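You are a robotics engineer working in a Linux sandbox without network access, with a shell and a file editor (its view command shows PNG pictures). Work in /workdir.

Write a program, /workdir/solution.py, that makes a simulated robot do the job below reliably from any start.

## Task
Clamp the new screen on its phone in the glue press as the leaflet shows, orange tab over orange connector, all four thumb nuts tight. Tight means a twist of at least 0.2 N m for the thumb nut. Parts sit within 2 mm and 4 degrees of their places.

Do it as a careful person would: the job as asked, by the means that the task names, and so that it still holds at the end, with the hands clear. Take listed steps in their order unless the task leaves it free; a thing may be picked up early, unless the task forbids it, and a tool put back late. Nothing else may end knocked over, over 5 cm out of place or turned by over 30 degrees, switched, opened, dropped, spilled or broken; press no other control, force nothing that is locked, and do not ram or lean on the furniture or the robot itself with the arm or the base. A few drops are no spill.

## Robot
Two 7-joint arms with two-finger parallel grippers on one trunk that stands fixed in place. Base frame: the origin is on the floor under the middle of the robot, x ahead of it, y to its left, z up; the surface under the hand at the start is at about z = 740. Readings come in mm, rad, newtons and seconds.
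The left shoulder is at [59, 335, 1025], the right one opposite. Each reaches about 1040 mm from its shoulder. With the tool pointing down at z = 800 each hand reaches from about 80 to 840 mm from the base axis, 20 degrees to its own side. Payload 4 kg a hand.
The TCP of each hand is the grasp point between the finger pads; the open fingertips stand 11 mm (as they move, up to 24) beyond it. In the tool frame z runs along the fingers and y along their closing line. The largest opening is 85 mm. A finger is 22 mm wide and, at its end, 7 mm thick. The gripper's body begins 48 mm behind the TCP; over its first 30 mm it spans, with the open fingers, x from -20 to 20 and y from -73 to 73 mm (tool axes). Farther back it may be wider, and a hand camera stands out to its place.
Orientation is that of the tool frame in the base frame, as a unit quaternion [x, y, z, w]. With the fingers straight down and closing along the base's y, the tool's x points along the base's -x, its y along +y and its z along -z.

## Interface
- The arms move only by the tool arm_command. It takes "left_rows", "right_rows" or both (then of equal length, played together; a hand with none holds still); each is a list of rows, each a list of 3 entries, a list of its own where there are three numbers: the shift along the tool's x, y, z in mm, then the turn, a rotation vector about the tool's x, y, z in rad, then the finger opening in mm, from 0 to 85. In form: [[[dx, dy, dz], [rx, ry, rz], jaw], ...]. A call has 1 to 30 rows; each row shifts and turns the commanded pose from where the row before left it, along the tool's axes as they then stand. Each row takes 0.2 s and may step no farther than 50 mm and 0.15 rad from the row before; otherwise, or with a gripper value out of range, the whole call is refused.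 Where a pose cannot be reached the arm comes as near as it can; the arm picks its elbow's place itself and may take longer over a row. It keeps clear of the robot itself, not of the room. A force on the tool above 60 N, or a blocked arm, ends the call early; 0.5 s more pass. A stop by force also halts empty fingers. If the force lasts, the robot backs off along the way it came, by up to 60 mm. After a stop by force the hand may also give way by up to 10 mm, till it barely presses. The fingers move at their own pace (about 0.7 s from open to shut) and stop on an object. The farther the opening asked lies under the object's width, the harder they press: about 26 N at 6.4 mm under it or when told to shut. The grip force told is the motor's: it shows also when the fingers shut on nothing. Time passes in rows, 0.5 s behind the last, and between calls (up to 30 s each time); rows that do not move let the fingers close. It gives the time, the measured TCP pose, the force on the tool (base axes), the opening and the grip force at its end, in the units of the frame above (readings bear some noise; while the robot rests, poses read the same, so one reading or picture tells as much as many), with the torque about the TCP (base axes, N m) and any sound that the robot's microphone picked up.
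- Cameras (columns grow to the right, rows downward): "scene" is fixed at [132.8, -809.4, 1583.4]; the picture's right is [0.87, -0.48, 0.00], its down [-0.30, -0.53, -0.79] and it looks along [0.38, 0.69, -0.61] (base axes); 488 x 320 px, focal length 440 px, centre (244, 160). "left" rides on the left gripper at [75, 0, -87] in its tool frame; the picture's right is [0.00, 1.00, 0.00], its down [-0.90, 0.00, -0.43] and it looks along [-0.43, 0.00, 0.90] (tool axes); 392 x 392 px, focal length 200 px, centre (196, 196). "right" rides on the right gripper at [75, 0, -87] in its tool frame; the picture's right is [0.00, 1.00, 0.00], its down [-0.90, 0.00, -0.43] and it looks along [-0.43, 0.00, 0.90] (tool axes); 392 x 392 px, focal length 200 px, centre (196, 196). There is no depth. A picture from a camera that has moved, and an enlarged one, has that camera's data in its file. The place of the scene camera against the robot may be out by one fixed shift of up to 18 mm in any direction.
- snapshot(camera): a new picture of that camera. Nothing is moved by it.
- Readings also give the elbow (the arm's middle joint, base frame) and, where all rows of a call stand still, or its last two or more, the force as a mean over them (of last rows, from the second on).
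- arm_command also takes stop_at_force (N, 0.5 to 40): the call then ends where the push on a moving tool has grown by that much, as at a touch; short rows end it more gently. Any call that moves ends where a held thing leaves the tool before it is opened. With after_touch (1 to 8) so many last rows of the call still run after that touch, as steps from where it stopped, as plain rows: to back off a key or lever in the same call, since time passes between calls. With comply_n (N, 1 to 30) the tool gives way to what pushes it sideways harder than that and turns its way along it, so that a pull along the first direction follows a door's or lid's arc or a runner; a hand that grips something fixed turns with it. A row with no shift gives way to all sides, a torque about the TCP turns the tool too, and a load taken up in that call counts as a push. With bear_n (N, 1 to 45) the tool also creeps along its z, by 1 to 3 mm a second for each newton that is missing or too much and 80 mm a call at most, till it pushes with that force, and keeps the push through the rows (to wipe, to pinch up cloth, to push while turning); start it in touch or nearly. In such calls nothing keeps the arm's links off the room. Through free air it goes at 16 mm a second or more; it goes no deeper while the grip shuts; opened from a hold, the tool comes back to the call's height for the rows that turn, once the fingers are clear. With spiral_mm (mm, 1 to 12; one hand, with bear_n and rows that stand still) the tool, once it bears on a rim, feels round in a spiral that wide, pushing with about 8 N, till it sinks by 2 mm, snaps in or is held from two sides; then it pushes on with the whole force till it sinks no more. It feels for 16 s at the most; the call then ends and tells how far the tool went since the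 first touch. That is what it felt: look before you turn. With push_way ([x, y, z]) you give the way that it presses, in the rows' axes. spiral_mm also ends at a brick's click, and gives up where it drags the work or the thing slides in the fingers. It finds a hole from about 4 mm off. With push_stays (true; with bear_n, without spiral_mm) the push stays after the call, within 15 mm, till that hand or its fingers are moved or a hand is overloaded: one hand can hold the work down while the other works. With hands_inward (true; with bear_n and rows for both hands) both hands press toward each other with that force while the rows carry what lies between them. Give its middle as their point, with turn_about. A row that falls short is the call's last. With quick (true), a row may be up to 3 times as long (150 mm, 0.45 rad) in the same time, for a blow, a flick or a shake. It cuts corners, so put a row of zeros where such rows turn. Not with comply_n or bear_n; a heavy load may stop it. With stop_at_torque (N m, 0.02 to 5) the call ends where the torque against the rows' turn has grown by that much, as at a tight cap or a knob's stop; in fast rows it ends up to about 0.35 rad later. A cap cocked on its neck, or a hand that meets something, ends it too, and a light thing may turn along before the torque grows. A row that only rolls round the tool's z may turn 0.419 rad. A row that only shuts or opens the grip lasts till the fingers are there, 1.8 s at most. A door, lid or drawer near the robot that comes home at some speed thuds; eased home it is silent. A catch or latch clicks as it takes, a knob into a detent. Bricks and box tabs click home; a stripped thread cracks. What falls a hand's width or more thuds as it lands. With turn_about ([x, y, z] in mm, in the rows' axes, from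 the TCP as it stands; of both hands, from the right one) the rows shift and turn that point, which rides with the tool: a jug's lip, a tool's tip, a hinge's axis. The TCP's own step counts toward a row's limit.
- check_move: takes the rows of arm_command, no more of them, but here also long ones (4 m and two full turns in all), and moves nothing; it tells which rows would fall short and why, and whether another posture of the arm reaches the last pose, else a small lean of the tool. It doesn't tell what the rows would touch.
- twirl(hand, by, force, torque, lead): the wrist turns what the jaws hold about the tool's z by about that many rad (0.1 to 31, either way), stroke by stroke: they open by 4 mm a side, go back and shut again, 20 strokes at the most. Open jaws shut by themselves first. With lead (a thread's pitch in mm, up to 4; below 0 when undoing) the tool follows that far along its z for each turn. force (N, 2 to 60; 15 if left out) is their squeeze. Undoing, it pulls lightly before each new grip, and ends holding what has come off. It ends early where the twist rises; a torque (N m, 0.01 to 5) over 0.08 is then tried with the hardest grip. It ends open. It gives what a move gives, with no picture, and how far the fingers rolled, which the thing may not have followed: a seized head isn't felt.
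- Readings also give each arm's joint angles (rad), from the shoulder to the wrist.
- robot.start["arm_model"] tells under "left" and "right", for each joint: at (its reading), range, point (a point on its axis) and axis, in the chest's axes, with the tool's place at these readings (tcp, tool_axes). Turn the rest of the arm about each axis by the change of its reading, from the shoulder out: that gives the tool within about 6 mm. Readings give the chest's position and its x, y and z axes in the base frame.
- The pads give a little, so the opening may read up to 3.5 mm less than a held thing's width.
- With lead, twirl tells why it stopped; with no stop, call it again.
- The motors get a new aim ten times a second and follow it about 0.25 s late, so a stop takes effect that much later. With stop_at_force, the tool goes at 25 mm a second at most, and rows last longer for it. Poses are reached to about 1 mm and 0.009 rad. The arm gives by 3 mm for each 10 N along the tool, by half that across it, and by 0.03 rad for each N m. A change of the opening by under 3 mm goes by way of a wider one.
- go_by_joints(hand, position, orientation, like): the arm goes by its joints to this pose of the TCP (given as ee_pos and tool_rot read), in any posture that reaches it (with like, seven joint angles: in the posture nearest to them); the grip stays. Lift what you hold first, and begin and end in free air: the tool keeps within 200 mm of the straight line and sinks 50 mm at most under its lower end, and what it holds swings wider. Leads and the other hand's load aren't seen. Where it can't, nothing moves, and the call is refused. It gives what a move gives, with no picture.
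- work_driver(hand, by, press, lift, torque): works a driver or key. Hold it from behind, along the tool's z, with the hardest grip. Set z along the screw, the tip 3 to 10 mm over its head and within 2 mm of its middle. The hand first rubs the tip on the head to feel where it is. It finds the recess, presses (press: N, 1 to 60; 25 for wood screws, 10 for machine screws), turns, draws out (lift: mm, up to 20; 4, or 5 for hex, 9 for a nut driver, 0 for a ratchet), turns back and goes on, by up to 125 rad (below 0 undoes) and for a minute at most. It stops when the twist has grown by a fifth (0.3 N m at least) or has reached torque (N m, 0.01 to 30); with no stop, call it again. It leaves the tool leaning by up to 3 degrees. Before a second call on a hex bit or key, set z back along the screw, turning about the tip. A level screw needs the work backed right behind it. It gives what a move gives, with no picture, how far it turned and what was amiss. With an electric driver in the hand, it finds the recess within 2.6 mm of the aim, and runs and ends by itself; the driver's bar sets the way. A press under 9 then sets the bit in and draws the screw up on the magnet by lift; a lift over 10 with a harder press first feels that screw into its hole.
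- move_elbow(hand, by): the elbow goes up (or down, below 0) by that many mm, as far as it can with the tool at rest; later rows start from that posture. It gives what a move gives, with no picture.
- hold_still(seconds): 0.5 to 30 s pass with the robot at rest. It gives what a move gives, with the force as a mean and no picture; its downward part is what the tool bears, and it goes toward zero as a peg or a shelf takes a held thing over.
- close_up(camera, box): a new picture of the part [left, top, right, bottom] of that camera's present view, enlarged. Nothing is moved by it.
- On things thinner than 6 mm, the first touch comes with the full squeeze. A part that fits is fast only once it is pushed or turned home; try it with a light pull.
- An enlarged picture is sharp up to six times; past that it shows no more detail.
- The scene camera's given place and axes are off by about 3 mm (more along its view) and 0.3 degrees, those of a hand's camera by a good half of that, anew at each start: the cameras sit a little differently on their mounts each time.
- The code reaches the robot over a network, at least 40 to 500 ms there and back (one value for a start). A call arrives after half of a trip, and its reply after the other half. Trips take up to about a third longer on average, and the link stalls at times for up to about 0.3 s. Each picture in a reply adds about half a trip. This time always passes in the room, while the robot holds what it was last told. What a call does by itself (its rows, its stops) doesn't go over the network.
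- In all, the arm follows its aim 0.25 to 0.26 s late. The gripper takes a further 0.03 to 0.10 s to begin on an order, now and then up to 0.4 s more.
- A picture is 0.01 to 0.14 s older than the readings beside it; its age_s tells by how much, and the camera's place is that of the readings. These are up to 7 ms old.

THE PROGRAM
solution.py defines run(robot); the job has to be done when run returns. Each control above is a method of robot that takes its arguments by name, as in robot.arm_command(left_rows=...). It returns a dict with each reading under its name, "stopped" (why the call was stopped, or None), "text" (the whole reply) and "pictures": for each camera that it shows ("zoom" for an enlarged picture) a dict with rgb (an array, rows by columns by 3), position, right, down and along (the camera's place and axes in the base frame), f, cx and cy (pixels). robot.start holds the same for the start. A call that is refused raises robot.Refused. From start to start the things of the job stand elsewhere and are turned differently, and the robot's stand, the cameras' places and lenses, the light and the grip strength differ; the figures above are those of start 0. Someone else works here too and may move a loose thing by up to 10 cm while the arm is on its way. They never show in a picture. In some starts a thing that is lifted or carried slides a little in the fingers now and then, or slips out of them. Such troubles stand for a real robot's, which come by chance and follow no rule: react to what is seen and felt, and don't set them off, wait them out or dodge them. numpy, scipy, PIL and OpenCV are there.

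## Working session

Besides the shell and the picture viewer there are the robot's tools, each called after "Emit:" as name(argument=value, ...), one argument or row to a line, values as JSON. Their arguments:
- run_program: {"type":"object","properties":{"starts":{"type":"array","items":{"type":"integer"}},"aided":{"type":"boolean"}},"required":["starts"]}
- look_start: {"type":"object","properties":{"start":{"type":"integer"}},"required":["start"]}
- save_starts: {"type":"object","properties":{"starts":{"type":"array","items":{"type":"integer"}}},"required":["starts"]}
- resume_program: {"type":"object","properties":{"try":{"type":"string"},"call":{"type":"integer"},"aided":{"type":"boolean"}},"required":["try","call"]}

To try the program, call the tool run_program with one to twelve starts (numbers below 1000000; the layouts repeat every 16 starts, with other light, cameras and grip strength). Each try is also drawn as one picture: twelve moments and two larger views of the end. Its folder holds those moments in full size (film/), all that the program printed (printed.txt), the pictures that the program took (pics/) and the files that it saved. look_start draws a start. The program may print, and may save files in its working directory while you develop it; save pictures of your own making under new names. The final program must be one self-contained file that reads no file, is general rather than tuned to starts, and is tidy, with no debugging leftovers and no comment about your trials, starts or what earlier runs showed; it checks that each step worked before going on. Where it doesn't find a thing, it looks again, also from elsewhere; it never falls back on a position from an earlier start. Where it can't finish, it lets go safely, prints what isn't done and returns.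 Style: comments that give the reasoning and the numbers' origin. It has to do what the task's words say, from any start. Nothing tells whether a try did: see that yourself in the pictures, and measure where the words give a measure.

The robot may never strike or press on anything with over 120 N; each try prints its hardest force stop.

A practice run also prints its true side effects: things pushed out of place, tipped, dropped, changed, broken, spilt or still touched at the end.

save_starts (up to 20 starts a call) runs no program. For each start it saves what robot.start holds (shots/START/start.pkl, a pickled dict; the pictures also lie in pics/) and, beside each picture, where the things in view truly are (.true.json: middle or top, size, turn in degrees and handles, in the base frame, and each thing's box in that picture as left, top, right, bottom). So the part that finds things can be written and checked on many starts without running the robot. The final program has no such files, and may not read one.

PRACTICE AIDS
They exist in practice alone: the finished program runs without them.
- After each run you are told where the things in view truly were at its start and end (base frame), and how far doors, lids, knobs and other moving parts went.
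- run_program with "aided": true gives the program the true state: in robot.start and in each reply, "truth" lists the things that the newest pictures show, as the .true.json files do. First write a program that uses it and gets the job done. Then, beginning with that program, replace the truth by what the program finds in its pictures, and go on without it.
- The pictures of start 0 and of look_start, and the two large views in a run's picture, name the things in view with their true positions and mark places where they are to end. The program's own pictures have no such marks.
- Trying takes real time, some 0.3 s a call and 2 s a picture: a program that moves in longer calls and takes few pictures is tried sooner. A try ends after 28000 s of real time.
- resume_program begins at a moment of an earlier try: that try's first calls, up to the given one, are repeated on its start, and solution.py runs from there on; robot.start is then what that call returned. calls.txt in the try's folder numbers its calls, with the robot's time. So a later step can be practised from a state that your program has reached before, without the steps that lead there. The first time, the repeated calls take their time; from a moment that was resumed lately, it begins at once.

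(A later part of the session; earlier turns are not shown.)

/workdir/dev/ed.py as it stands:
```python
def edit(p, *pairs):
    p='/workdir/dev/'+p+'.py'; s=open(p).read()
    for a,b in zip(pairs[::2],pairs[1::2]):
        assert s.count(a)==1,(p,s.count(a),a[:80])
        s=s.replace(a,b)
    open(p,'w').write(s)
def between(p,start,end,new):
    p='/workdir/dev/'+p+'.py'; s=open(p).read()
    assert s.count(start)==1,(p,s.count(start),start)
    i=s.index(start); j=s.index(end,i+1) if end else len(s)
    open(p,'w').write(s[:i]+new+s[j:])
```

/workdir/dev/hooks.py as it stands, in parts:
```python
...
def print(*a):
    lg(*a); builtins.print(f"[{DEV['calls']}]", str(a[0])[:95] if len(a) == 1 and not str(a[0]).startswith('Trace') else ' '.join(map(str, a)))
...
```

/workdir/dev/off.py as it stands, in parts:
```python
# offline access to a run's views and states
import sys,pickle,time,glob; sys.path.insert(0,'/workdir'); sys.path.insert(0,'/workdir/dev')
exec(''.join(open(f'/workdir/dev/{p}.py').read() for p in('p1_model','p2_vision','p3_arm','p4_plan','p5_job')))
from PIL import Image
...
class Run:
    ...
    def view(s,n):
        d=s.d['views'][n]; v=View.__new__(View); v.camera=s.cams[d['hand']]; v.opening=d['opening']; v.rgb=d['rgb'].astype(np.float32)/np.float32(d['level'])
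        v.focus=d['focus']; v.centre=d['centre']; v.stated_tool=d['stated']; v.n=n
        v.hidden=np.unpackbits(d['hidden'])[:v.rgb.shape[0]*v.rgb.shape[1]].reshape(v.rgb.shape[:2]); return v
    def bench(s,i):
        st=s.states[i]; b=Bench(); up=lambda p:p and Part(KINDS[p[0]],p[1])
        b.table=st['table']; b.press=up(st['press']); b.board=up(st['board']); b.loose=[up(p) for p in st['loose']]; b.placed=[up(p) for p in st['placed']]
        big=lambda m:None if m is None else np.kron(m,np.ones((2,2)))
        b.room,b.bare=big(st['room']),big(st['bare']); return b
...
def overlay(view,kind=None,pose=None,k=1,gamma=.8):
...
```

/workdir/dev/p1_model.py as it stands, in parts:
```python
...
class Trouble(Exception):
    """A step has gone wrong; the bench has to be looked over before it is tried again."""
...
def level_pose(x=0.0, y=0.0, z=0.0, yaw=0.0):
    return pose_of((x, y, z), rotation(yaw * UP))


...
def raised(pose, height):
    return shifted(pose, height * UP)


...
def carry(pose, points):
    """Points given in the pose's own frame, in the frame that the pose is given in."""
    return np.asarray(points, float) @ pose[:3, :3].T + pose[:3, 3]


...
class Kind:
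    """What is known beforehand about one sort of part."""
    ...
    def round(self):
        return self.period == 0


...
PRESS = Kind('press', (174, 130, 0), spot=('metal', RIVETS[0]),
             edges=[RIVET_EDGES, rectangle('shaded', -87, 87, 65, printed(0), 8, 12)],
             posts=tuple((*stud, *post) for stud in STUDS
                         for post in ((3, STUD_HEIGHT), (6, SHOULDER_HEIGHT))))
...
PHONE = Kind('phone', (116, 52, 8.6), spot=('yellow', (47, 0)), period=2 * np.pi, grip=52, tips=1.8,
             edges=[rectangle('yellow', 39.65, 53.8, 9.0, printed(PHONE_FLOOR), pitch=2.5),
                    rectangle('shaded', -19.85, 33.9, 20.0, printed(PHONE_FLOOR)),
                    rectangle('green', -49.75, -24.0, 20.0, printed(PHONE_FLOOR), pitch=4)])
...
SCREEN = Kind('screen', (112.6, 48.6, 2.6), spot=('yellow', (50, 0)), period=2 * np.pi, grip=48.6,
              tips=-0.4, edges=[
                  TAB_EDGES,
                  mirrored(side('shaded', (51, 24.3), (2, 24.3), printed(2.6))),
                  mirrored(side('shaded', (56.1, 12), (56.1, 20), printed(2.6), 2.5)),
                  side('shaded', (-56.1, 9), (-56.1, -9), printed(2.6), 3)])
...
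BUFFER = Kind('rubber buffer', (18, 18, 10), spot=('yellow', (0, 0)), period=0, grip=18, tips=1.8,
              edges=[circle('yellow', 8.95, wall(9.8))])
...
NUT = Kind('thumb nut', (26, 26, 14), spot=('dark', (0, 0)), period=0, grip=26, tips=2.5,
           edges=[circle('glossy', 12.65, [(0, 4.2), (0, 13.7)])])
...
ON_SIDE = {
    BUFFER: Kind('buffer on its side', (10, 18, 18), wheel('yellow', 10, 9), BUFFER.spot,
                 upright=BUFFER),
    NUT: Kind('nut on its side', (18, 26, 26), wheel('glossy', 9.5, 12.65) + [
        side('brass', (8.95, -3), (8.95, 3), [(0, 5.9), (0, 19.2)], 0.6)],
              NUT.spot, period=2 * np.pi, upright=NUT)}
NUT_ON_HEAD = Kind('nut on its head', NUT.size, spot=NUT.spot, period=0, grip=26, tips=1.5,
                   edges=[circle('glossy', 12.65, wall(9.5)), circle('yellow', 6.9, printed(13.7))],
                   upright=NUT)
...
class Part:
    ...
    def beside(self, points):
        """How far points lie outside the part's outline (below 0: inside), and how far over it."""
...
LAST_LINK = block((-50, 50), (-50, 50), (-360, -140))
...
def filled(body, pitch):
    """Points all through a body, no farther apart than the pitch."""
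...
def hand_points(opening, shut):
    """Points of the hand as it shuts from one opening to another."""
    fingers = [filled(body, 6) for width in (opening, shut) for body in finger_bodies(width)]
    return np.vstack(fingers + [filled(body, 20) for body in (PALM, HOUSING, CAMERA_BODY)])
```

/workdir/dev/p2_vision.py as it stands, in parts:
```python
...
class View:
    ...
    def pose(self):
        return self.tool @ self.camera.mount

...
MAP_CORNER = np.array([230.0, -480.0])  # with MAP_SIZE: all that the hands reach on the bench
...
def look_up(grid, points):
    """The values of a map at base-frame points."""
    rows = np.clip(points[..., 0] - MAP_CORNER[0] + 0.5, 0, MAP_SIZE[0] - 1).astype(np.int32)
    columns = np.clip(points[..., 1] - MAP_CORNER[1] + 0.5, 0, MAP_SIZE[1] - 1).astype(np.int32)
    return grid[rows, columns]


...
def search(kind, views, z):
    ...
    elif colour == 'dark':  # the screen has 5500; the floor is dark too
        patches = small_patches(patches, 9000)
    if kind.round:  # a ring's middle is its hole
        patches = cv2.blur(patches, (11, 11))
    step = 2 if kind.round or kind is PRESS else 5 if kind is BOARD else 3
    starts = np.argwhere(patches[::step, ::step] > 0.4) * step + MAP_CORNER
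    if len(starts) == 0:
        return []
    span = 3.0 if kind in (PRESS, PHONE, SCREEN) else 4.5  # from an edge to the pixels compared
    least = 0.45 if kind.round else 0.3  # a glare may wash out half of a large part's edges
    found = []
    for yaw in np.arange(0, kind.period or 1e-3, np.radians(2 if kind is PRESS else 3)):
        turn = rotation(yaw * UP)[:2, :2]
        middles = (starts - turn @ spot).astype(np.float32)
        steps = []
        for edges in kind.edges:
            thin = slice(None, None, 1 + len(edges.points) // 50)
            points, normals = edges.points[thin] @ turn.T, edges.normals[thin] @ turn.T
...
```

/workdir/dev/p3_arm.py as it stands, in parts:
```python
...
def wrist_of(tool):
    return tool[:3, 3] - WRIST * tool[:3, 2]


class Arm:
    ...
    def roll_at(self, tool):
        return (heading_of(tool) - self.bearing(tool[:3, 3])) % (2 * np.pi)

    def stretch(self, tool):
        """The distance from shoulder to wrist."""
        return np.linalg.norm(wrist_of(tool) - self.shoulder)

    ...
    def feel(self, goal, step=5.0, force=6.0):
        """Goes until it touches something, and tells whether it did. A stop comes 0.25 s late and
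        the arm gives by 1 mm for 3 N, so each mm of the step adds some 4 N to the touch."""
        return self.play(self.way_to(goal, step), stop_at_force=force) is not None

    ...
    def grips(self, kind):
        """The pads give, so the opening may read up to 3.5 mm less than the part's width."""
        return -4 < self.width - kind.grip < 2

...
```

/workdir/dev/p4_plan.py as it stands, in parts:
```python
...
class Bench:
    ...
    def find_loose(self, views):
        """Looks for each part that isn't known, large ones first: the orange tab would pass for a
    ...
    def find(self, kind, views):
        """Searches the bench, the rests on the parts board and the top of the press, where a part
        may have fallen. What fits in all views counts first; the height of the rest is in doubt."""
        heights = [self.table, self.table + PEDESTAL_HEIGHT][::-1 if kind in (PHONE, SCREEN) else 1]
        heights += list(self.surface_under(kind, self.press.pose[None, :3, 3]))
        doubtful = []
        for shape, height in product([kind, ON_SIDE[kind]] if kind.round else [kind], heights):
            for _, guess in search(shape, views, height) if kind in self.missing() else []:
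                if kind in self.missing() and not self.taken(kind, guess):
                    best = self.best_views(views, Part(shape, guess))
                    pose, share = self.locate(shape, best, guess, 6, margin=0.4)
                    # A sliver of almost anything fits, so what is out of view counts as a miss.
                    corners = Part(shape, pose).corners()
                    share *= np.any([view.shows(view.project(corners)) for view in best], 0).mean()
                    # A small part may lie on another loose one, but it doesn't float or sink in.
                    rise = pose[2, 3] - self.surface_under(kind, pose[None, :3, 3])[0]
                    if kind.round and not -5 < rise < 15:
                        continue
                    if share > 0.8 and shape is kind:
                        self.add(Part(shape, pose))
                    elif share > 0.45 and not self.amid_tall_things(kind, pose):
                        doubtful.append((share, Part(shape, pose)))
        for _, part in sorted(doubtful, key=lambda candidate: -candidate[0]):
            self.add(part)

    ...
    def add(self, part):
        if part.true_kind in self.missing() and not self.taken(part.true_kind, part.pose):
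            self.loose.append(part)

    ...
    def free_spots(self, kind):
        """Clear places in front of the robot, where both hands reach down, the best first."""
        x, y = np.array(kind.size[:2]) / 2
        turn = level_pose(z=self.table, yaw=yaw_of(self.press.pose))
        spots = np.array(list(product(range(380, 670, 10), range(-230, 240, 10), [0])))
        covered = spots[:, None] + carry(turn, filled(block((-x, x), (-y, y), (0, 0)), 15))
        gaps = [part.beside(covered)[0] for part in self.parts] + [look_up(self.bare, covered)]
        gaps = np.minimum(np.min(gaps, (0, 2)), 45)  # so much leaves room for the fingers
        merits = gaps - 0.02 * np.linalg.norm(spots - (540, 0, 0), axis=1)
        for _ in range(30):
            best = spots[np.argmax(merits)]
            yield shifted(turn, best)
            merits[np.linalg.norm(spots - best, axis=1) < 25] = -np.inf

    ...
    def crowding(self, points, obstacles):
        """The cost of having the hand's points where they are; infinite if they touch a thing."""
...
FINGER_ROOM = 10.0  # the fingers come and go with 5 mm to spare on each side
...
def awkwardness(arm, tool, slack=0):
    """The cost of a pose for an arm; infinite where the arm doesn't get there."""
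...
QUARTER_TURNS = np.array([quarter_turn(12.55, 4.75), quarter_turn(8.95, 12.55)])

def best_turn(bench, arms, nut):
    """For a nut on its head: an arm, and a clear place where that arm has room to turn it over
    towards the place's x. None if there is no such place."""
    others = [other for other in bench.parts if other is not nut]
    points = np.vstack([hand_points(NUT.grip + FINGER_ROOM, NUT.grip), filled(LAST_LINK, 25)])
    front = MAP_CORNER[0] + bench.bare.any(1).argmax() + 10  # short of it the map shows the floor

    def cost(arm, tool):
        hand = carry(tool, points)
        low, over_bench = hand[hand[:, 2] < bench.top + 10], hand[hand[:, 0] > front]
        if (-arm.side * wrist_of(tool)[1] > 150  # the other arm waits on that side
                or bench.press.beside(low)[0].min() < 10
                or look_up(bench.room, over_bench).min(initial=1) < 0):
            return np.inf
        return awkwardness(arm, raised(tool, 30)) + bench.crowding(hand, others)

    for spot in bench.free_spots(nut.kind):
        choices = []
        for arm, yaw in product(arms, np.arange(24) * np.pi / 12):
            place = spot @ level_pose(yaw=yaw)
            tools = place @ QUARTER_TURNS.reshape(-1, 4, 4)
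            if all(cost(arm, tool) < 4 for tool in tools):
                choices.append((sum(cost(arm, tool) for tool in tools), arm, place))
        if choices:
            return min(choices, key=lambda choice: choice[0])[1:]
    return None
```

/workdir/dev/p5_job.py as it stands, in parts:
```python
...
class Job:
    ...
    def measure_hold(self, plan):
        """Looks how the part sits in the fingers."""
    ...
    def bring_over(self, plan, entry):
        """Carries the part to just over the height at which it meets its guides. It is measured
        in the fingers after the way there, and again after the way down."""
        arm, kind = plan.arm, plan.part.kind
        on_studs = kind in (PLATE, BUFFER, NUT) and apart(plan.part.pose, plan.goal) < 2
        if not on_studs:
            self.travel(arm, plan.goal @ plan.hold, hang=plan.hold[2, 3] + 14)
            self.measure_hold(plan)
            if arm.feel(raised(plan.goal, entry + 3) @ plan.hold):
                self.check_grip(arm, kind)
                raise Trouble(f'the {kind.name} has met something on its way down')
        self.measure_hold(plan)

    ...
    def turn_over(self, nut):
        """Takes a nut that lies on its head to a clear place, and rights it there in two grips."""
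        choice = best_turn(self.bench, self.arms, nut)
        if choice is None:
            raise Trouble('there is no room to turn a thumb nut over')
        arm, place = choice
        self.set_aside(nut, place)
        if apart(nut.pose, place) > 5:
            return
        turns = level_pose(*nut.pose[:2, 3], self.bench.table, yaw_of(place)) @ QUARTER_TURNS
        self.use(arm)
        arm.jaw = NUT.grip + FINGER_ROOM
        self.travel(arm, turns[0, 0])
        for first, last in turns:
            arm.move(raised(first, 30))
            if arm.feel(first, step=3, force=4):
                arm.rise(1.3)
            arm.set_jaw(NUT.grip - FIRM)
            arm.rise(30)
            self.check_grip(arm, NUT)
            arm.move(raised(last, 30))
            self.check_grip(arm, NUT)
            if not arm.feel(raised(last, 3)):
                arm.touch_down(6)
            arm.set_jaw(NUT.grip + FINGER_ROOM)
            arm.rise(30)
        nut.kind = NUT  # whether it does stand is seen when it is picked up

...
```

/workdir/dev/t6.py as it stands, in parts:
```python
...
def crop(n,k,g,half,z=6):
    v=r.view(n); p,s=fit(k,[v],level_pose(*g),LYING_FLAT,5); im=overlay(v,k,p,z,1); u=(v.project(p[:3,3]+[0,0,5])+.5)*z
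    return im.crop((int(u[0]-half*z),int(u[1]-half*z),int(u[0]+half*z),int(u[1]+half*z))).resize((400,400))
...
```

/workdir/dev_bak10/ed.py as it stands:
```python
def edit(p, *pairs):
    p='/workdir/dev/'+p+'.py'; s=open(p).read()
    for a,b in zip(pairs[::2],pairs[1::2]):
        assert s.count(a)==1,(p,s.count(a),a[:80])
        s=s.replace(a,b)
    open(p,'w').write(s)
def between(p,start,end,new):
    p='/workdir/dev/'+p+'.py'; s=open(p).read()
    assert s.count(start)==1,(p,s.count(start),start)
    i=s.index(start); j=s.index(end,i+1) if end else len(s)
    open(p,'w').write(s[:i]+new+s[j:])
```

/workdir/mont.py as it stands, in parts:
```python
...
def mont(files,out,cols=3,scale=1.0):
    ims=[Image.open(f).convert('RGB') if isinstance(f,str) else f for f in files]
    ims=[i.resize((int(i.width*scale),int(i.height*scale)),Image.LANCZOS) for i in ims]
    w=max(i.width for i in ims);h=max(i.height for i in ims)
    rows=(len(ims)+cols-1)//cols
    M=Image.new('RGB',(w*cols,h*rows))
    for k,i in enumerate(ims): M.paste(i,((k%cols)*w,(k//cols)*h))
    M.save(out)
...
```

View /workdir/pics/m1.png

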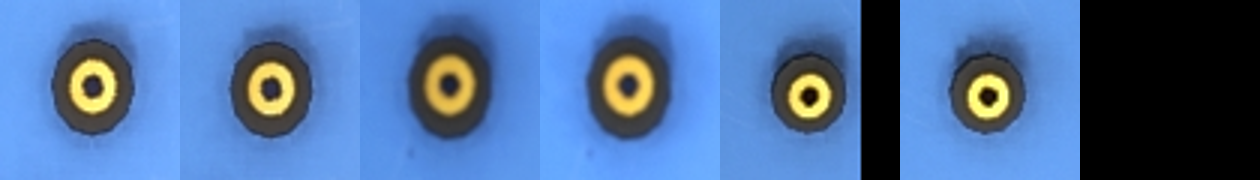

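```bash
cd /workdir/dev; cat > /tmp/e5.py <<'E'
import sys; sys.path.insert(0,'/workdir/dev')
from ed import *
edit('p1_model',"NUT_ON_HEAD = Kind('nut on its head', NUT.size, spot=NUT.spot, period=0,","NUT_ON_HEAD = Kind('nut on its head', NUT.size, spot=BUFFER.spot, period=0,")
edit('p2_vision','''    span = 3.0 if kind in (PRESS, PHONE, SCREEN) else 4.5  # from an edge to the pixels compared
''','''    # From an edge to the pixels compared; less where the patches of colour are narrow.
    span = 3.0 if kind in (PRESS, PHONE, SCREEN) else 2.3 if kind is NUT_ON_HEAD else 4.5
''')
edit('p4_plan','''        doubtful = []
        for shape, height in product([kind, ON_SIDE[kind]] if kind.round else [kind], heights):
''','''        fallen = [shape for shape in (NUT_ON_HEAD, *ON_SIDE.values()) if shape.upright is kind]
        doubtful = []
        for shape, height in product([kind] + fallen, heights):
''','''if share > 0.8 and shape is kind:''','''if share > 0.8 and shape not in ON_SIDE.values():''',
'''        for _ in range(30):
            best = spots''','''        for _ in range(50):
            best = spots''')
between('p4_plan','def best_turn(',None,'''def turning_place(bench, arm, nut):
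    """A clear place at which the arm has room to turn a nut over towards the place's x."""
    others = [other for other in bench.parts if other is not nut]
    points = np.vstack([hand_points(NUT.grip + FINGER_ROOM, NUT.grip), filled(LAST_LINK, 25)])
    front = MAP_CORNER[0] + bench.bare.any(1).argmax() + 10  # short of it the map shows the floor

    def cost(tool):
        hand = carry(tool, points)
        low, over_bench = hand[hand[:, 2] < bench.top + 10], hand[hand[:, 0] > front]
        if (-arm.side * wrist_of(tool)[1] > 150  # the other arm waits on that side
                or bench.press.beside(low)[0].min() < 10
                or look_up(bench.room, over_bench).min(initial=1) < 0):
            return np.inf
        return awkwardness(arm, raised(tool, 30)) + bench.crowding(hand, others)

    for spot in bench.free_spots(nut.kind):
        places = [spot @ level_pose(yaw=yaw) for yaw in np.arange(24) * np.pi / 12]
        costs = [max(map(cost, place @ QUARTER_TURNS.reshape(-1, 4, 4))) for place in places]
        if min(costs) < 4:
            return places[np.argmin(costs)]
    raise Trouble('there is no room to turn a thumb nut over')
''')
edit('p5_job','''        """Takes a nut that lies on its head to a clear place, and rights it there in two grips."""
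        choice = best_turn(self.bench, self.arms, nut)
        if choice is None:
            raise Trouble('there is no room to turn a thumb nut over')
        arm, place = choice
''','''        """Takes a nut that lies on its head to a clear place, and rights it there in two grips.
        The elbow swings widely in this, so it is left to the arm that has no wall beside it."""
        arm = self.right
        place = turning_place(self.bench, arm, nut)
''','''            self.measure_hold(plan)
            if arm.feel(raised(plan.goal, entry + 3)''','''            if entry or not kind.round:  # one that is set aside may have the dark floor behind it
                self.measure_hold(plan)
            if arm.feel(raised(plan.goal, entry + 3)''')
E
python3 /tmp/e5.py; awk 'length>100{print FILENAME": "FNR": "length}' p?_*.py
cat > t32.py <<'E'
from off import *
import os
def arms():
    out=[]
    for n in('left','right'):
        a=Arm.__new__(Arm); a.name=n; a.side=1 if n=='left' else -1; a.shoulder=np.array([60.,330*a.side,1025]); a.wall=499 if n=='left' else np.inf; a.roll=np.pi; out.append(a)
    return out
done=set()
for d in sorted(glob.glob('/workdir/runs/0[123]*/log.pkl'),reverse=True):
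    name=d.split('/')[-2]
    if 'start' not in name or not name.split('start')[1].isdigit(): continue
    lay=int(name.split('start')[1])%16
    if lay in done: continue
    try:
        r=Run(name); st=11 if 11 in r.states and not name.startswith('034') else 1; b=r.bench(st)
    except Exception as e: continue
    done.add(lay); a=arms()[1]; t=time.time()
    nut=Part(NUT_ON_HEAD,level_pose(700,-200,b.table))
    try: P=turning_place(b,a,nut)
    except Trouble: print(name,lay,st,None); continue
    T=P@QUARTER_TURNS
    print(name,lay,st,'press',b.press.pose[:2,3].round(),'spot',P[:2,3],'bare',look_up(b.bare,P[:3,3]),'roll',round(a.roll_at(T[0,0]),1),'wrists',wrist_of(T[0,0])[:2].round(),wrist_of(T[0,1])[:2].round(),'str',round(a.stretch(T[0,0])),round(a.stretch(T[0,1])),f'{time.time()-t:.1f}s')
E
python3 t32.py
cat > t40.py <<'E'
from off import *
for s,rng in ((146,(96,109)),(150,(86,99)),(149,(64,78)),(148,(270,284)),(153,(126,138))):
    r=Run(f'034_start{s}'); ns=sorted(n for n in r.d['views'] if rng[0]<n<rng[1])
    b=r.bench(1); b.loose=[p for p in b.loose if p.kind is not NUT]; t=time.time()
    b.find_loose([r.view(n) for n in ns]); print(s,[(p.kind.name,p.pose[:3,3]) for p in b.loose if p.true_kind is NUT],round(time.time()-t,1))
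    print('   close on-side shares',[round(max(float(l['share']) for l in r.log if l['kind']=='nut on its side' and l['views']==[n]),2) for n in sorted({l['views'][0] for l in r.log if l['kind']=='nut on its side' and len(l['views'])==1})])
E
python3 t40.py
```

```text
034_start157 13 1 press [525.  50.] spot [ 430. -130.] bare 52.0 roll 1.8 wrists [240.  59.] [ 569. -269.] str 437 513 1.7s
034_start153 9 1 press [675.  50.] spot [490. -60.] bare 42.0 roll 2.0 wrists [258.  74.] [ 660. -158.] str 457 625 1.3s
034_start150 6 1 press [625.  50.] spot [520. -90.] bare 62.0 roll 5.0 wrists [ 709. -280.] [381.  49.] str 657 497 0.2s
034_start149 5 1 press [725.  50.] spot [530.   0.] bare 34.0 roll 4.9 wrists [ 719. -190.] [391. 140.] str 679 575 0.7s
034_start148 4 1 press [625.  50.] spot [ 500. -170.] bare 55.0 roll 2.0 wrists [310.  19.] [ 639. -309.] str 438 580 0.4s
034_start146 2 1 press [675. 100.] spot [530. -40.] bare 52.0 roll 4.7 wrists [ 665. -272.] [431. 130.] str 613 591 0.5s
026_start81 1 1 press [625. 150.] spot [540. -10.] bare 69.0 roll 2.0 wrists [308. 124.] [ 710. -108.] str 524 687 0.2s
026_start80 0 1 press [675. 100.] spot [520. -70.] bare 66.0 roll 5.0 wrists [ 710. -259.] [381.  69.] str 659 512 0.3s
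025_start1003 11 1 press [625.  50.] spot [ 480. -120.] bare 65.0 roll 1.9 wrists [290.  69.] [ 619. -259.] str 469 564 0.4s
016_start23 7 1 press [675. 100.] spot [ 590. -110.] bare 62.0 roll 1.9 wrists [400.  79.] [ 729. -249.] str 539 674 0.2s
146 [('thumb nut', array([ 523.03, -109.69,  739.92]))] 1.6
   close on-side shares [0.42, 0.82]
150 [('nut on its head', array([519.38, -89.14, 739.66]))] 3.3
   close on-side shares [0.2, 0.91]
149 [('nut on its head', array([549.83, 109.04, 739.71]))] 3.4
   close on-side shares [1.0, 0.97]
148 [('nut on its head', array([ 500.18, -179.39,  739.82]))] 3.6
   close on-side shares [0.93, 0.91]
153 [('thumb nut', array([520.44, 140.36, 739.96]))] 1.4
   close on-side shares [0.62]
```

```bash
cd /workdir/dev; cat > t41.py <<'E'
from off import *
ims=[]
for s in (146,148,149,150,153,157):
    r=Run(f'034_start{s}')
    for n in sorted({l['views'][0] for l in r.log if l['kind']=='nut on its side' and len(l['views'])==1}):
        L=[l for l in r.log if l['kind']=='nut on its side' and l['views']==[n]]; l=max(L,key=lambda l:l['share'])
        flip=max([m['share'] for m in L if m['pose'][:2,0]@l['pose'][:2,0]<0]+[0]); flat=max([m['share'] for m in r.log if m['kind']=='thumb nut' and m['views']==[n]]+[0])
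        print(s,n,round(l['share'],2),'flip',round(flip,2),'flat',round(flat,2)); ims.append(overlay(r.view(n),ON_SIDE[NUT],l['pose'],1,gamma=1).crop((76,76,316,316)))
mont(ims,'/workdir/pics/m1.png',5,1)
E
python3 t41.py
```

```text
146 110 0.42 flip 0.29 flat 0.27
146 226 0.82 flip 0.62 flat 0.38
148 201 0.93 flip 0.75 flat 0.33
148 336 0.91 flip 0.71 flat 0.33
149 234 1.0 flip 0.8 flat 0
149 236 0.97 flip 0 flat 0
150 100 0.2 flip 0.0 flat 0.0
150 210 0.91 flip 0.73 flat 0.4
153 242 0.62 flip 0.58 flat 0.44
157 206 0.8 flip 0.65 flat 0.31
```

View /workdir/pics/m1.png

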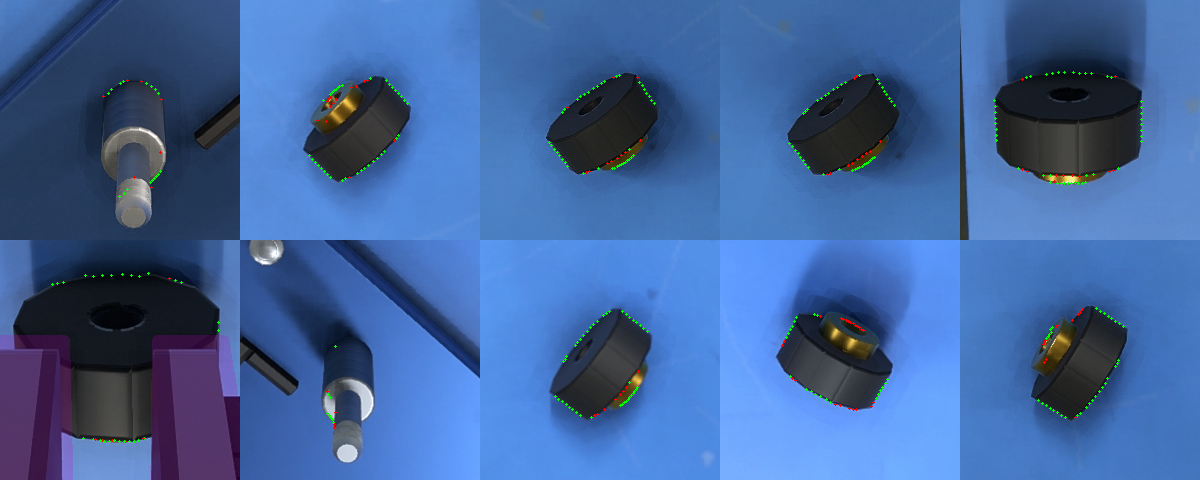

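```bash
cd /workdir; ls; ls dev; ls runs | tail -20; df -h /workdir | tail -1; cat dev/build.py; cat dev/x10.py; wc -l dev/p*.py
```

```text
dev
dev_bak1
dev_bak10
dev_bak2
dev_bak3
dev_bak4
dev_bak5
dev_bak6
dev_bak7
dev_bak8
dev_bak9
mont.py
pics
runs
shots
solution.py
start0
an1.py
an2.py
an3.py
an4.py
an5.py
an6.py
an7.py
base0.py
build.py
ed.py
final_030.py
final_033.py
hooks.py
layouts.py
lg.py
off.py
p1_model.py
p2_vision.py
p3_arm.py
p4_plan.py
p5_job.py
pr.sh
rp.py
t1.py
t10.py
t11.py
t12.py
t13.py
t14.py
t15.py
t16.py
t17.py
t18.py
t19.py
t2.py
t20.py
t21.py
t22.py
t23.py
t24.py
t25.py
t26.py
t27.py
t28.py
t29.py
t3.py
t30.py
t31.py
t32.py
t33.py
t34.py
t35.py
t36.py
t37.py
t38.py
t39.py
t4.py
t40.py
t41.py
t5.py
t6.py
t7.py
t8.py
t9.py
x1.py
x10.py
x11.py
x2.py
x3.py
x4.py
x5.py
x6.py
x7.py
x8.py
x9.py
032_start144
032_start145
033_start146
033_start147
033_start148
033_start149
033_start150
033_start151
033_start152
033_start153
033_start154
033_start155
033_start156
033_start157
034_start146
034_start148
034_start149
034_start150
034_start153
034_start157
/dev/vda        252G  2.8G   79G   4% /
"""build.py final | dev [v=1] [until=N] [resume=runs/xxx:step] [extra=file]"""
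import sys,pickle,base64,zlib,glob
o=dict(a.split('=') for a in sys.argv[2:])
src=''.join(open(f'/workdir/dev/{p}.py').read() for p in('p1_model','p2_vision','p3_arm','p4_plan','p5_job'))
if sys.argv[1]=='dev':
    src+=f"\nVERBOSE={o.get('v',0)}\nUNTIL={o.get('until',999)}\nRESUME=None\n"
    if 'resume' in o:
        run,step=o['resume'].split(':'); run=glob.glob(f'/workdir/runs/{run}*')[0]
        st=pickle.load(open(run+'/log.pkl','rb'))['states'][int(step)]
        src+=f"import pickle,base64,zlib\nRESUME=({step},pickle.loads(zlib.decompress(base64.b64decode({base64.b64encode(zlib.compress(pickle.dumps(st)))!r}))))\n"
        print('resume',run,'call',st['calls'])
    if 'extra' in o: src+=open(o['extra']).read()
    src+=open('/workdir/dev/hooks.py').read()
open('/workdir/solution.py','w').write(src)
compile(src,'solution.py','exec')
print(len(src.splitlines()),'lines')

# ---- experiment: parts are let fall in motion, anywhere on their way, to exercise the recovery
XP = {'mould': 0.5, 'phone': 0.5, 'screen': 0.6, 'pressure pad': 0.5, 'press plate': 0.5, 'rubber buffer': 0.25, 'thumb nut': 0.5}
X = dict(rng=None, seen=set(), left=None)
_take = Job.take
def take(self, kind, goal):
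    X['left'] = None
    plan = _take(self, kind, goal)
    if X['rng'] is None: X['rng'] = np.random.default_rng(int(abs(self.bench.press.pose[0, 3]) * 1000))
    if DEV['step'] not in X['seen'] and X['rng'].random() < XP.get(kind.name, 0):
        X['left'] = X['rng'].uniform(30, 70 + apart(plan.part.pose, goal))
    X['seen'].add(DEV['step'])
    return plan
Job.take = take
_move = Arm.move
def move(self, goal):
    job = DEV['job']
    if X['left'] is None or not job.carrying: return _move(self, goal)
    rows = self.way_to(goal, ROW_SHIFT)
    if self.rows_clear_of_wall(rows) < len(rows): return _move(self, goal)
    way = np.cumsum(np.linalg.norm(rows[:, :3], axis=1))
    if way[-1] < X['left']:
        X['left'] -= way[-1]; return _move(self, goal)
    kind = job.carrying.part.kind
    k = int(np.searchsorted(way, X['left'])); X['left'] = None
    self.play(rows[:max(k - 8, 0)]); part = rows[max(k - 8, 0):k + 3]; k -= max(k - 8, 0)
    rep = self.robot.arm_command(**{self.name + '_rows': [[c[:3].tolist(), c[3:].tolist(), self.jaw if i < k else kind.grip + 6] for i, c in enumerate(part)]})
    self.read(rep); self.aim = self.pose; self.jaw = kind.grip + 6
    job.carrying = None
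    raise Trouble(f'DROP {(self.pose[:2, 3]-job.bench.press.pose[:2,3]).round().astype(int)}')
Arm.move = move
_push = Job.push
def push(self, part, stroke):
    print(f'  push {part.kind.name[:6]} {(part.pose[:3,3]-self.bench.press.pose[:3,3]).round()} {stroke and stroke[2][:2].round()}')
    return _push(self, part, stroke)
Job.push = push
_attempt = Job.attempt
def attempt(self, name, step):
    n = [0]
    def counted():
        n[0] += 1
        if n[0] > 5: raise KeyError('given up')
        return step()
    return _attempt(self, name.split()[2], counted)
Job.attempt = attempt
   364 dev/p1_model.py
   319 dev/p2_vision.py
   277 dev/p3_arm.py
   483 dev/p4_plan.py
   757 dev/p5_job.py
  2200 total
```

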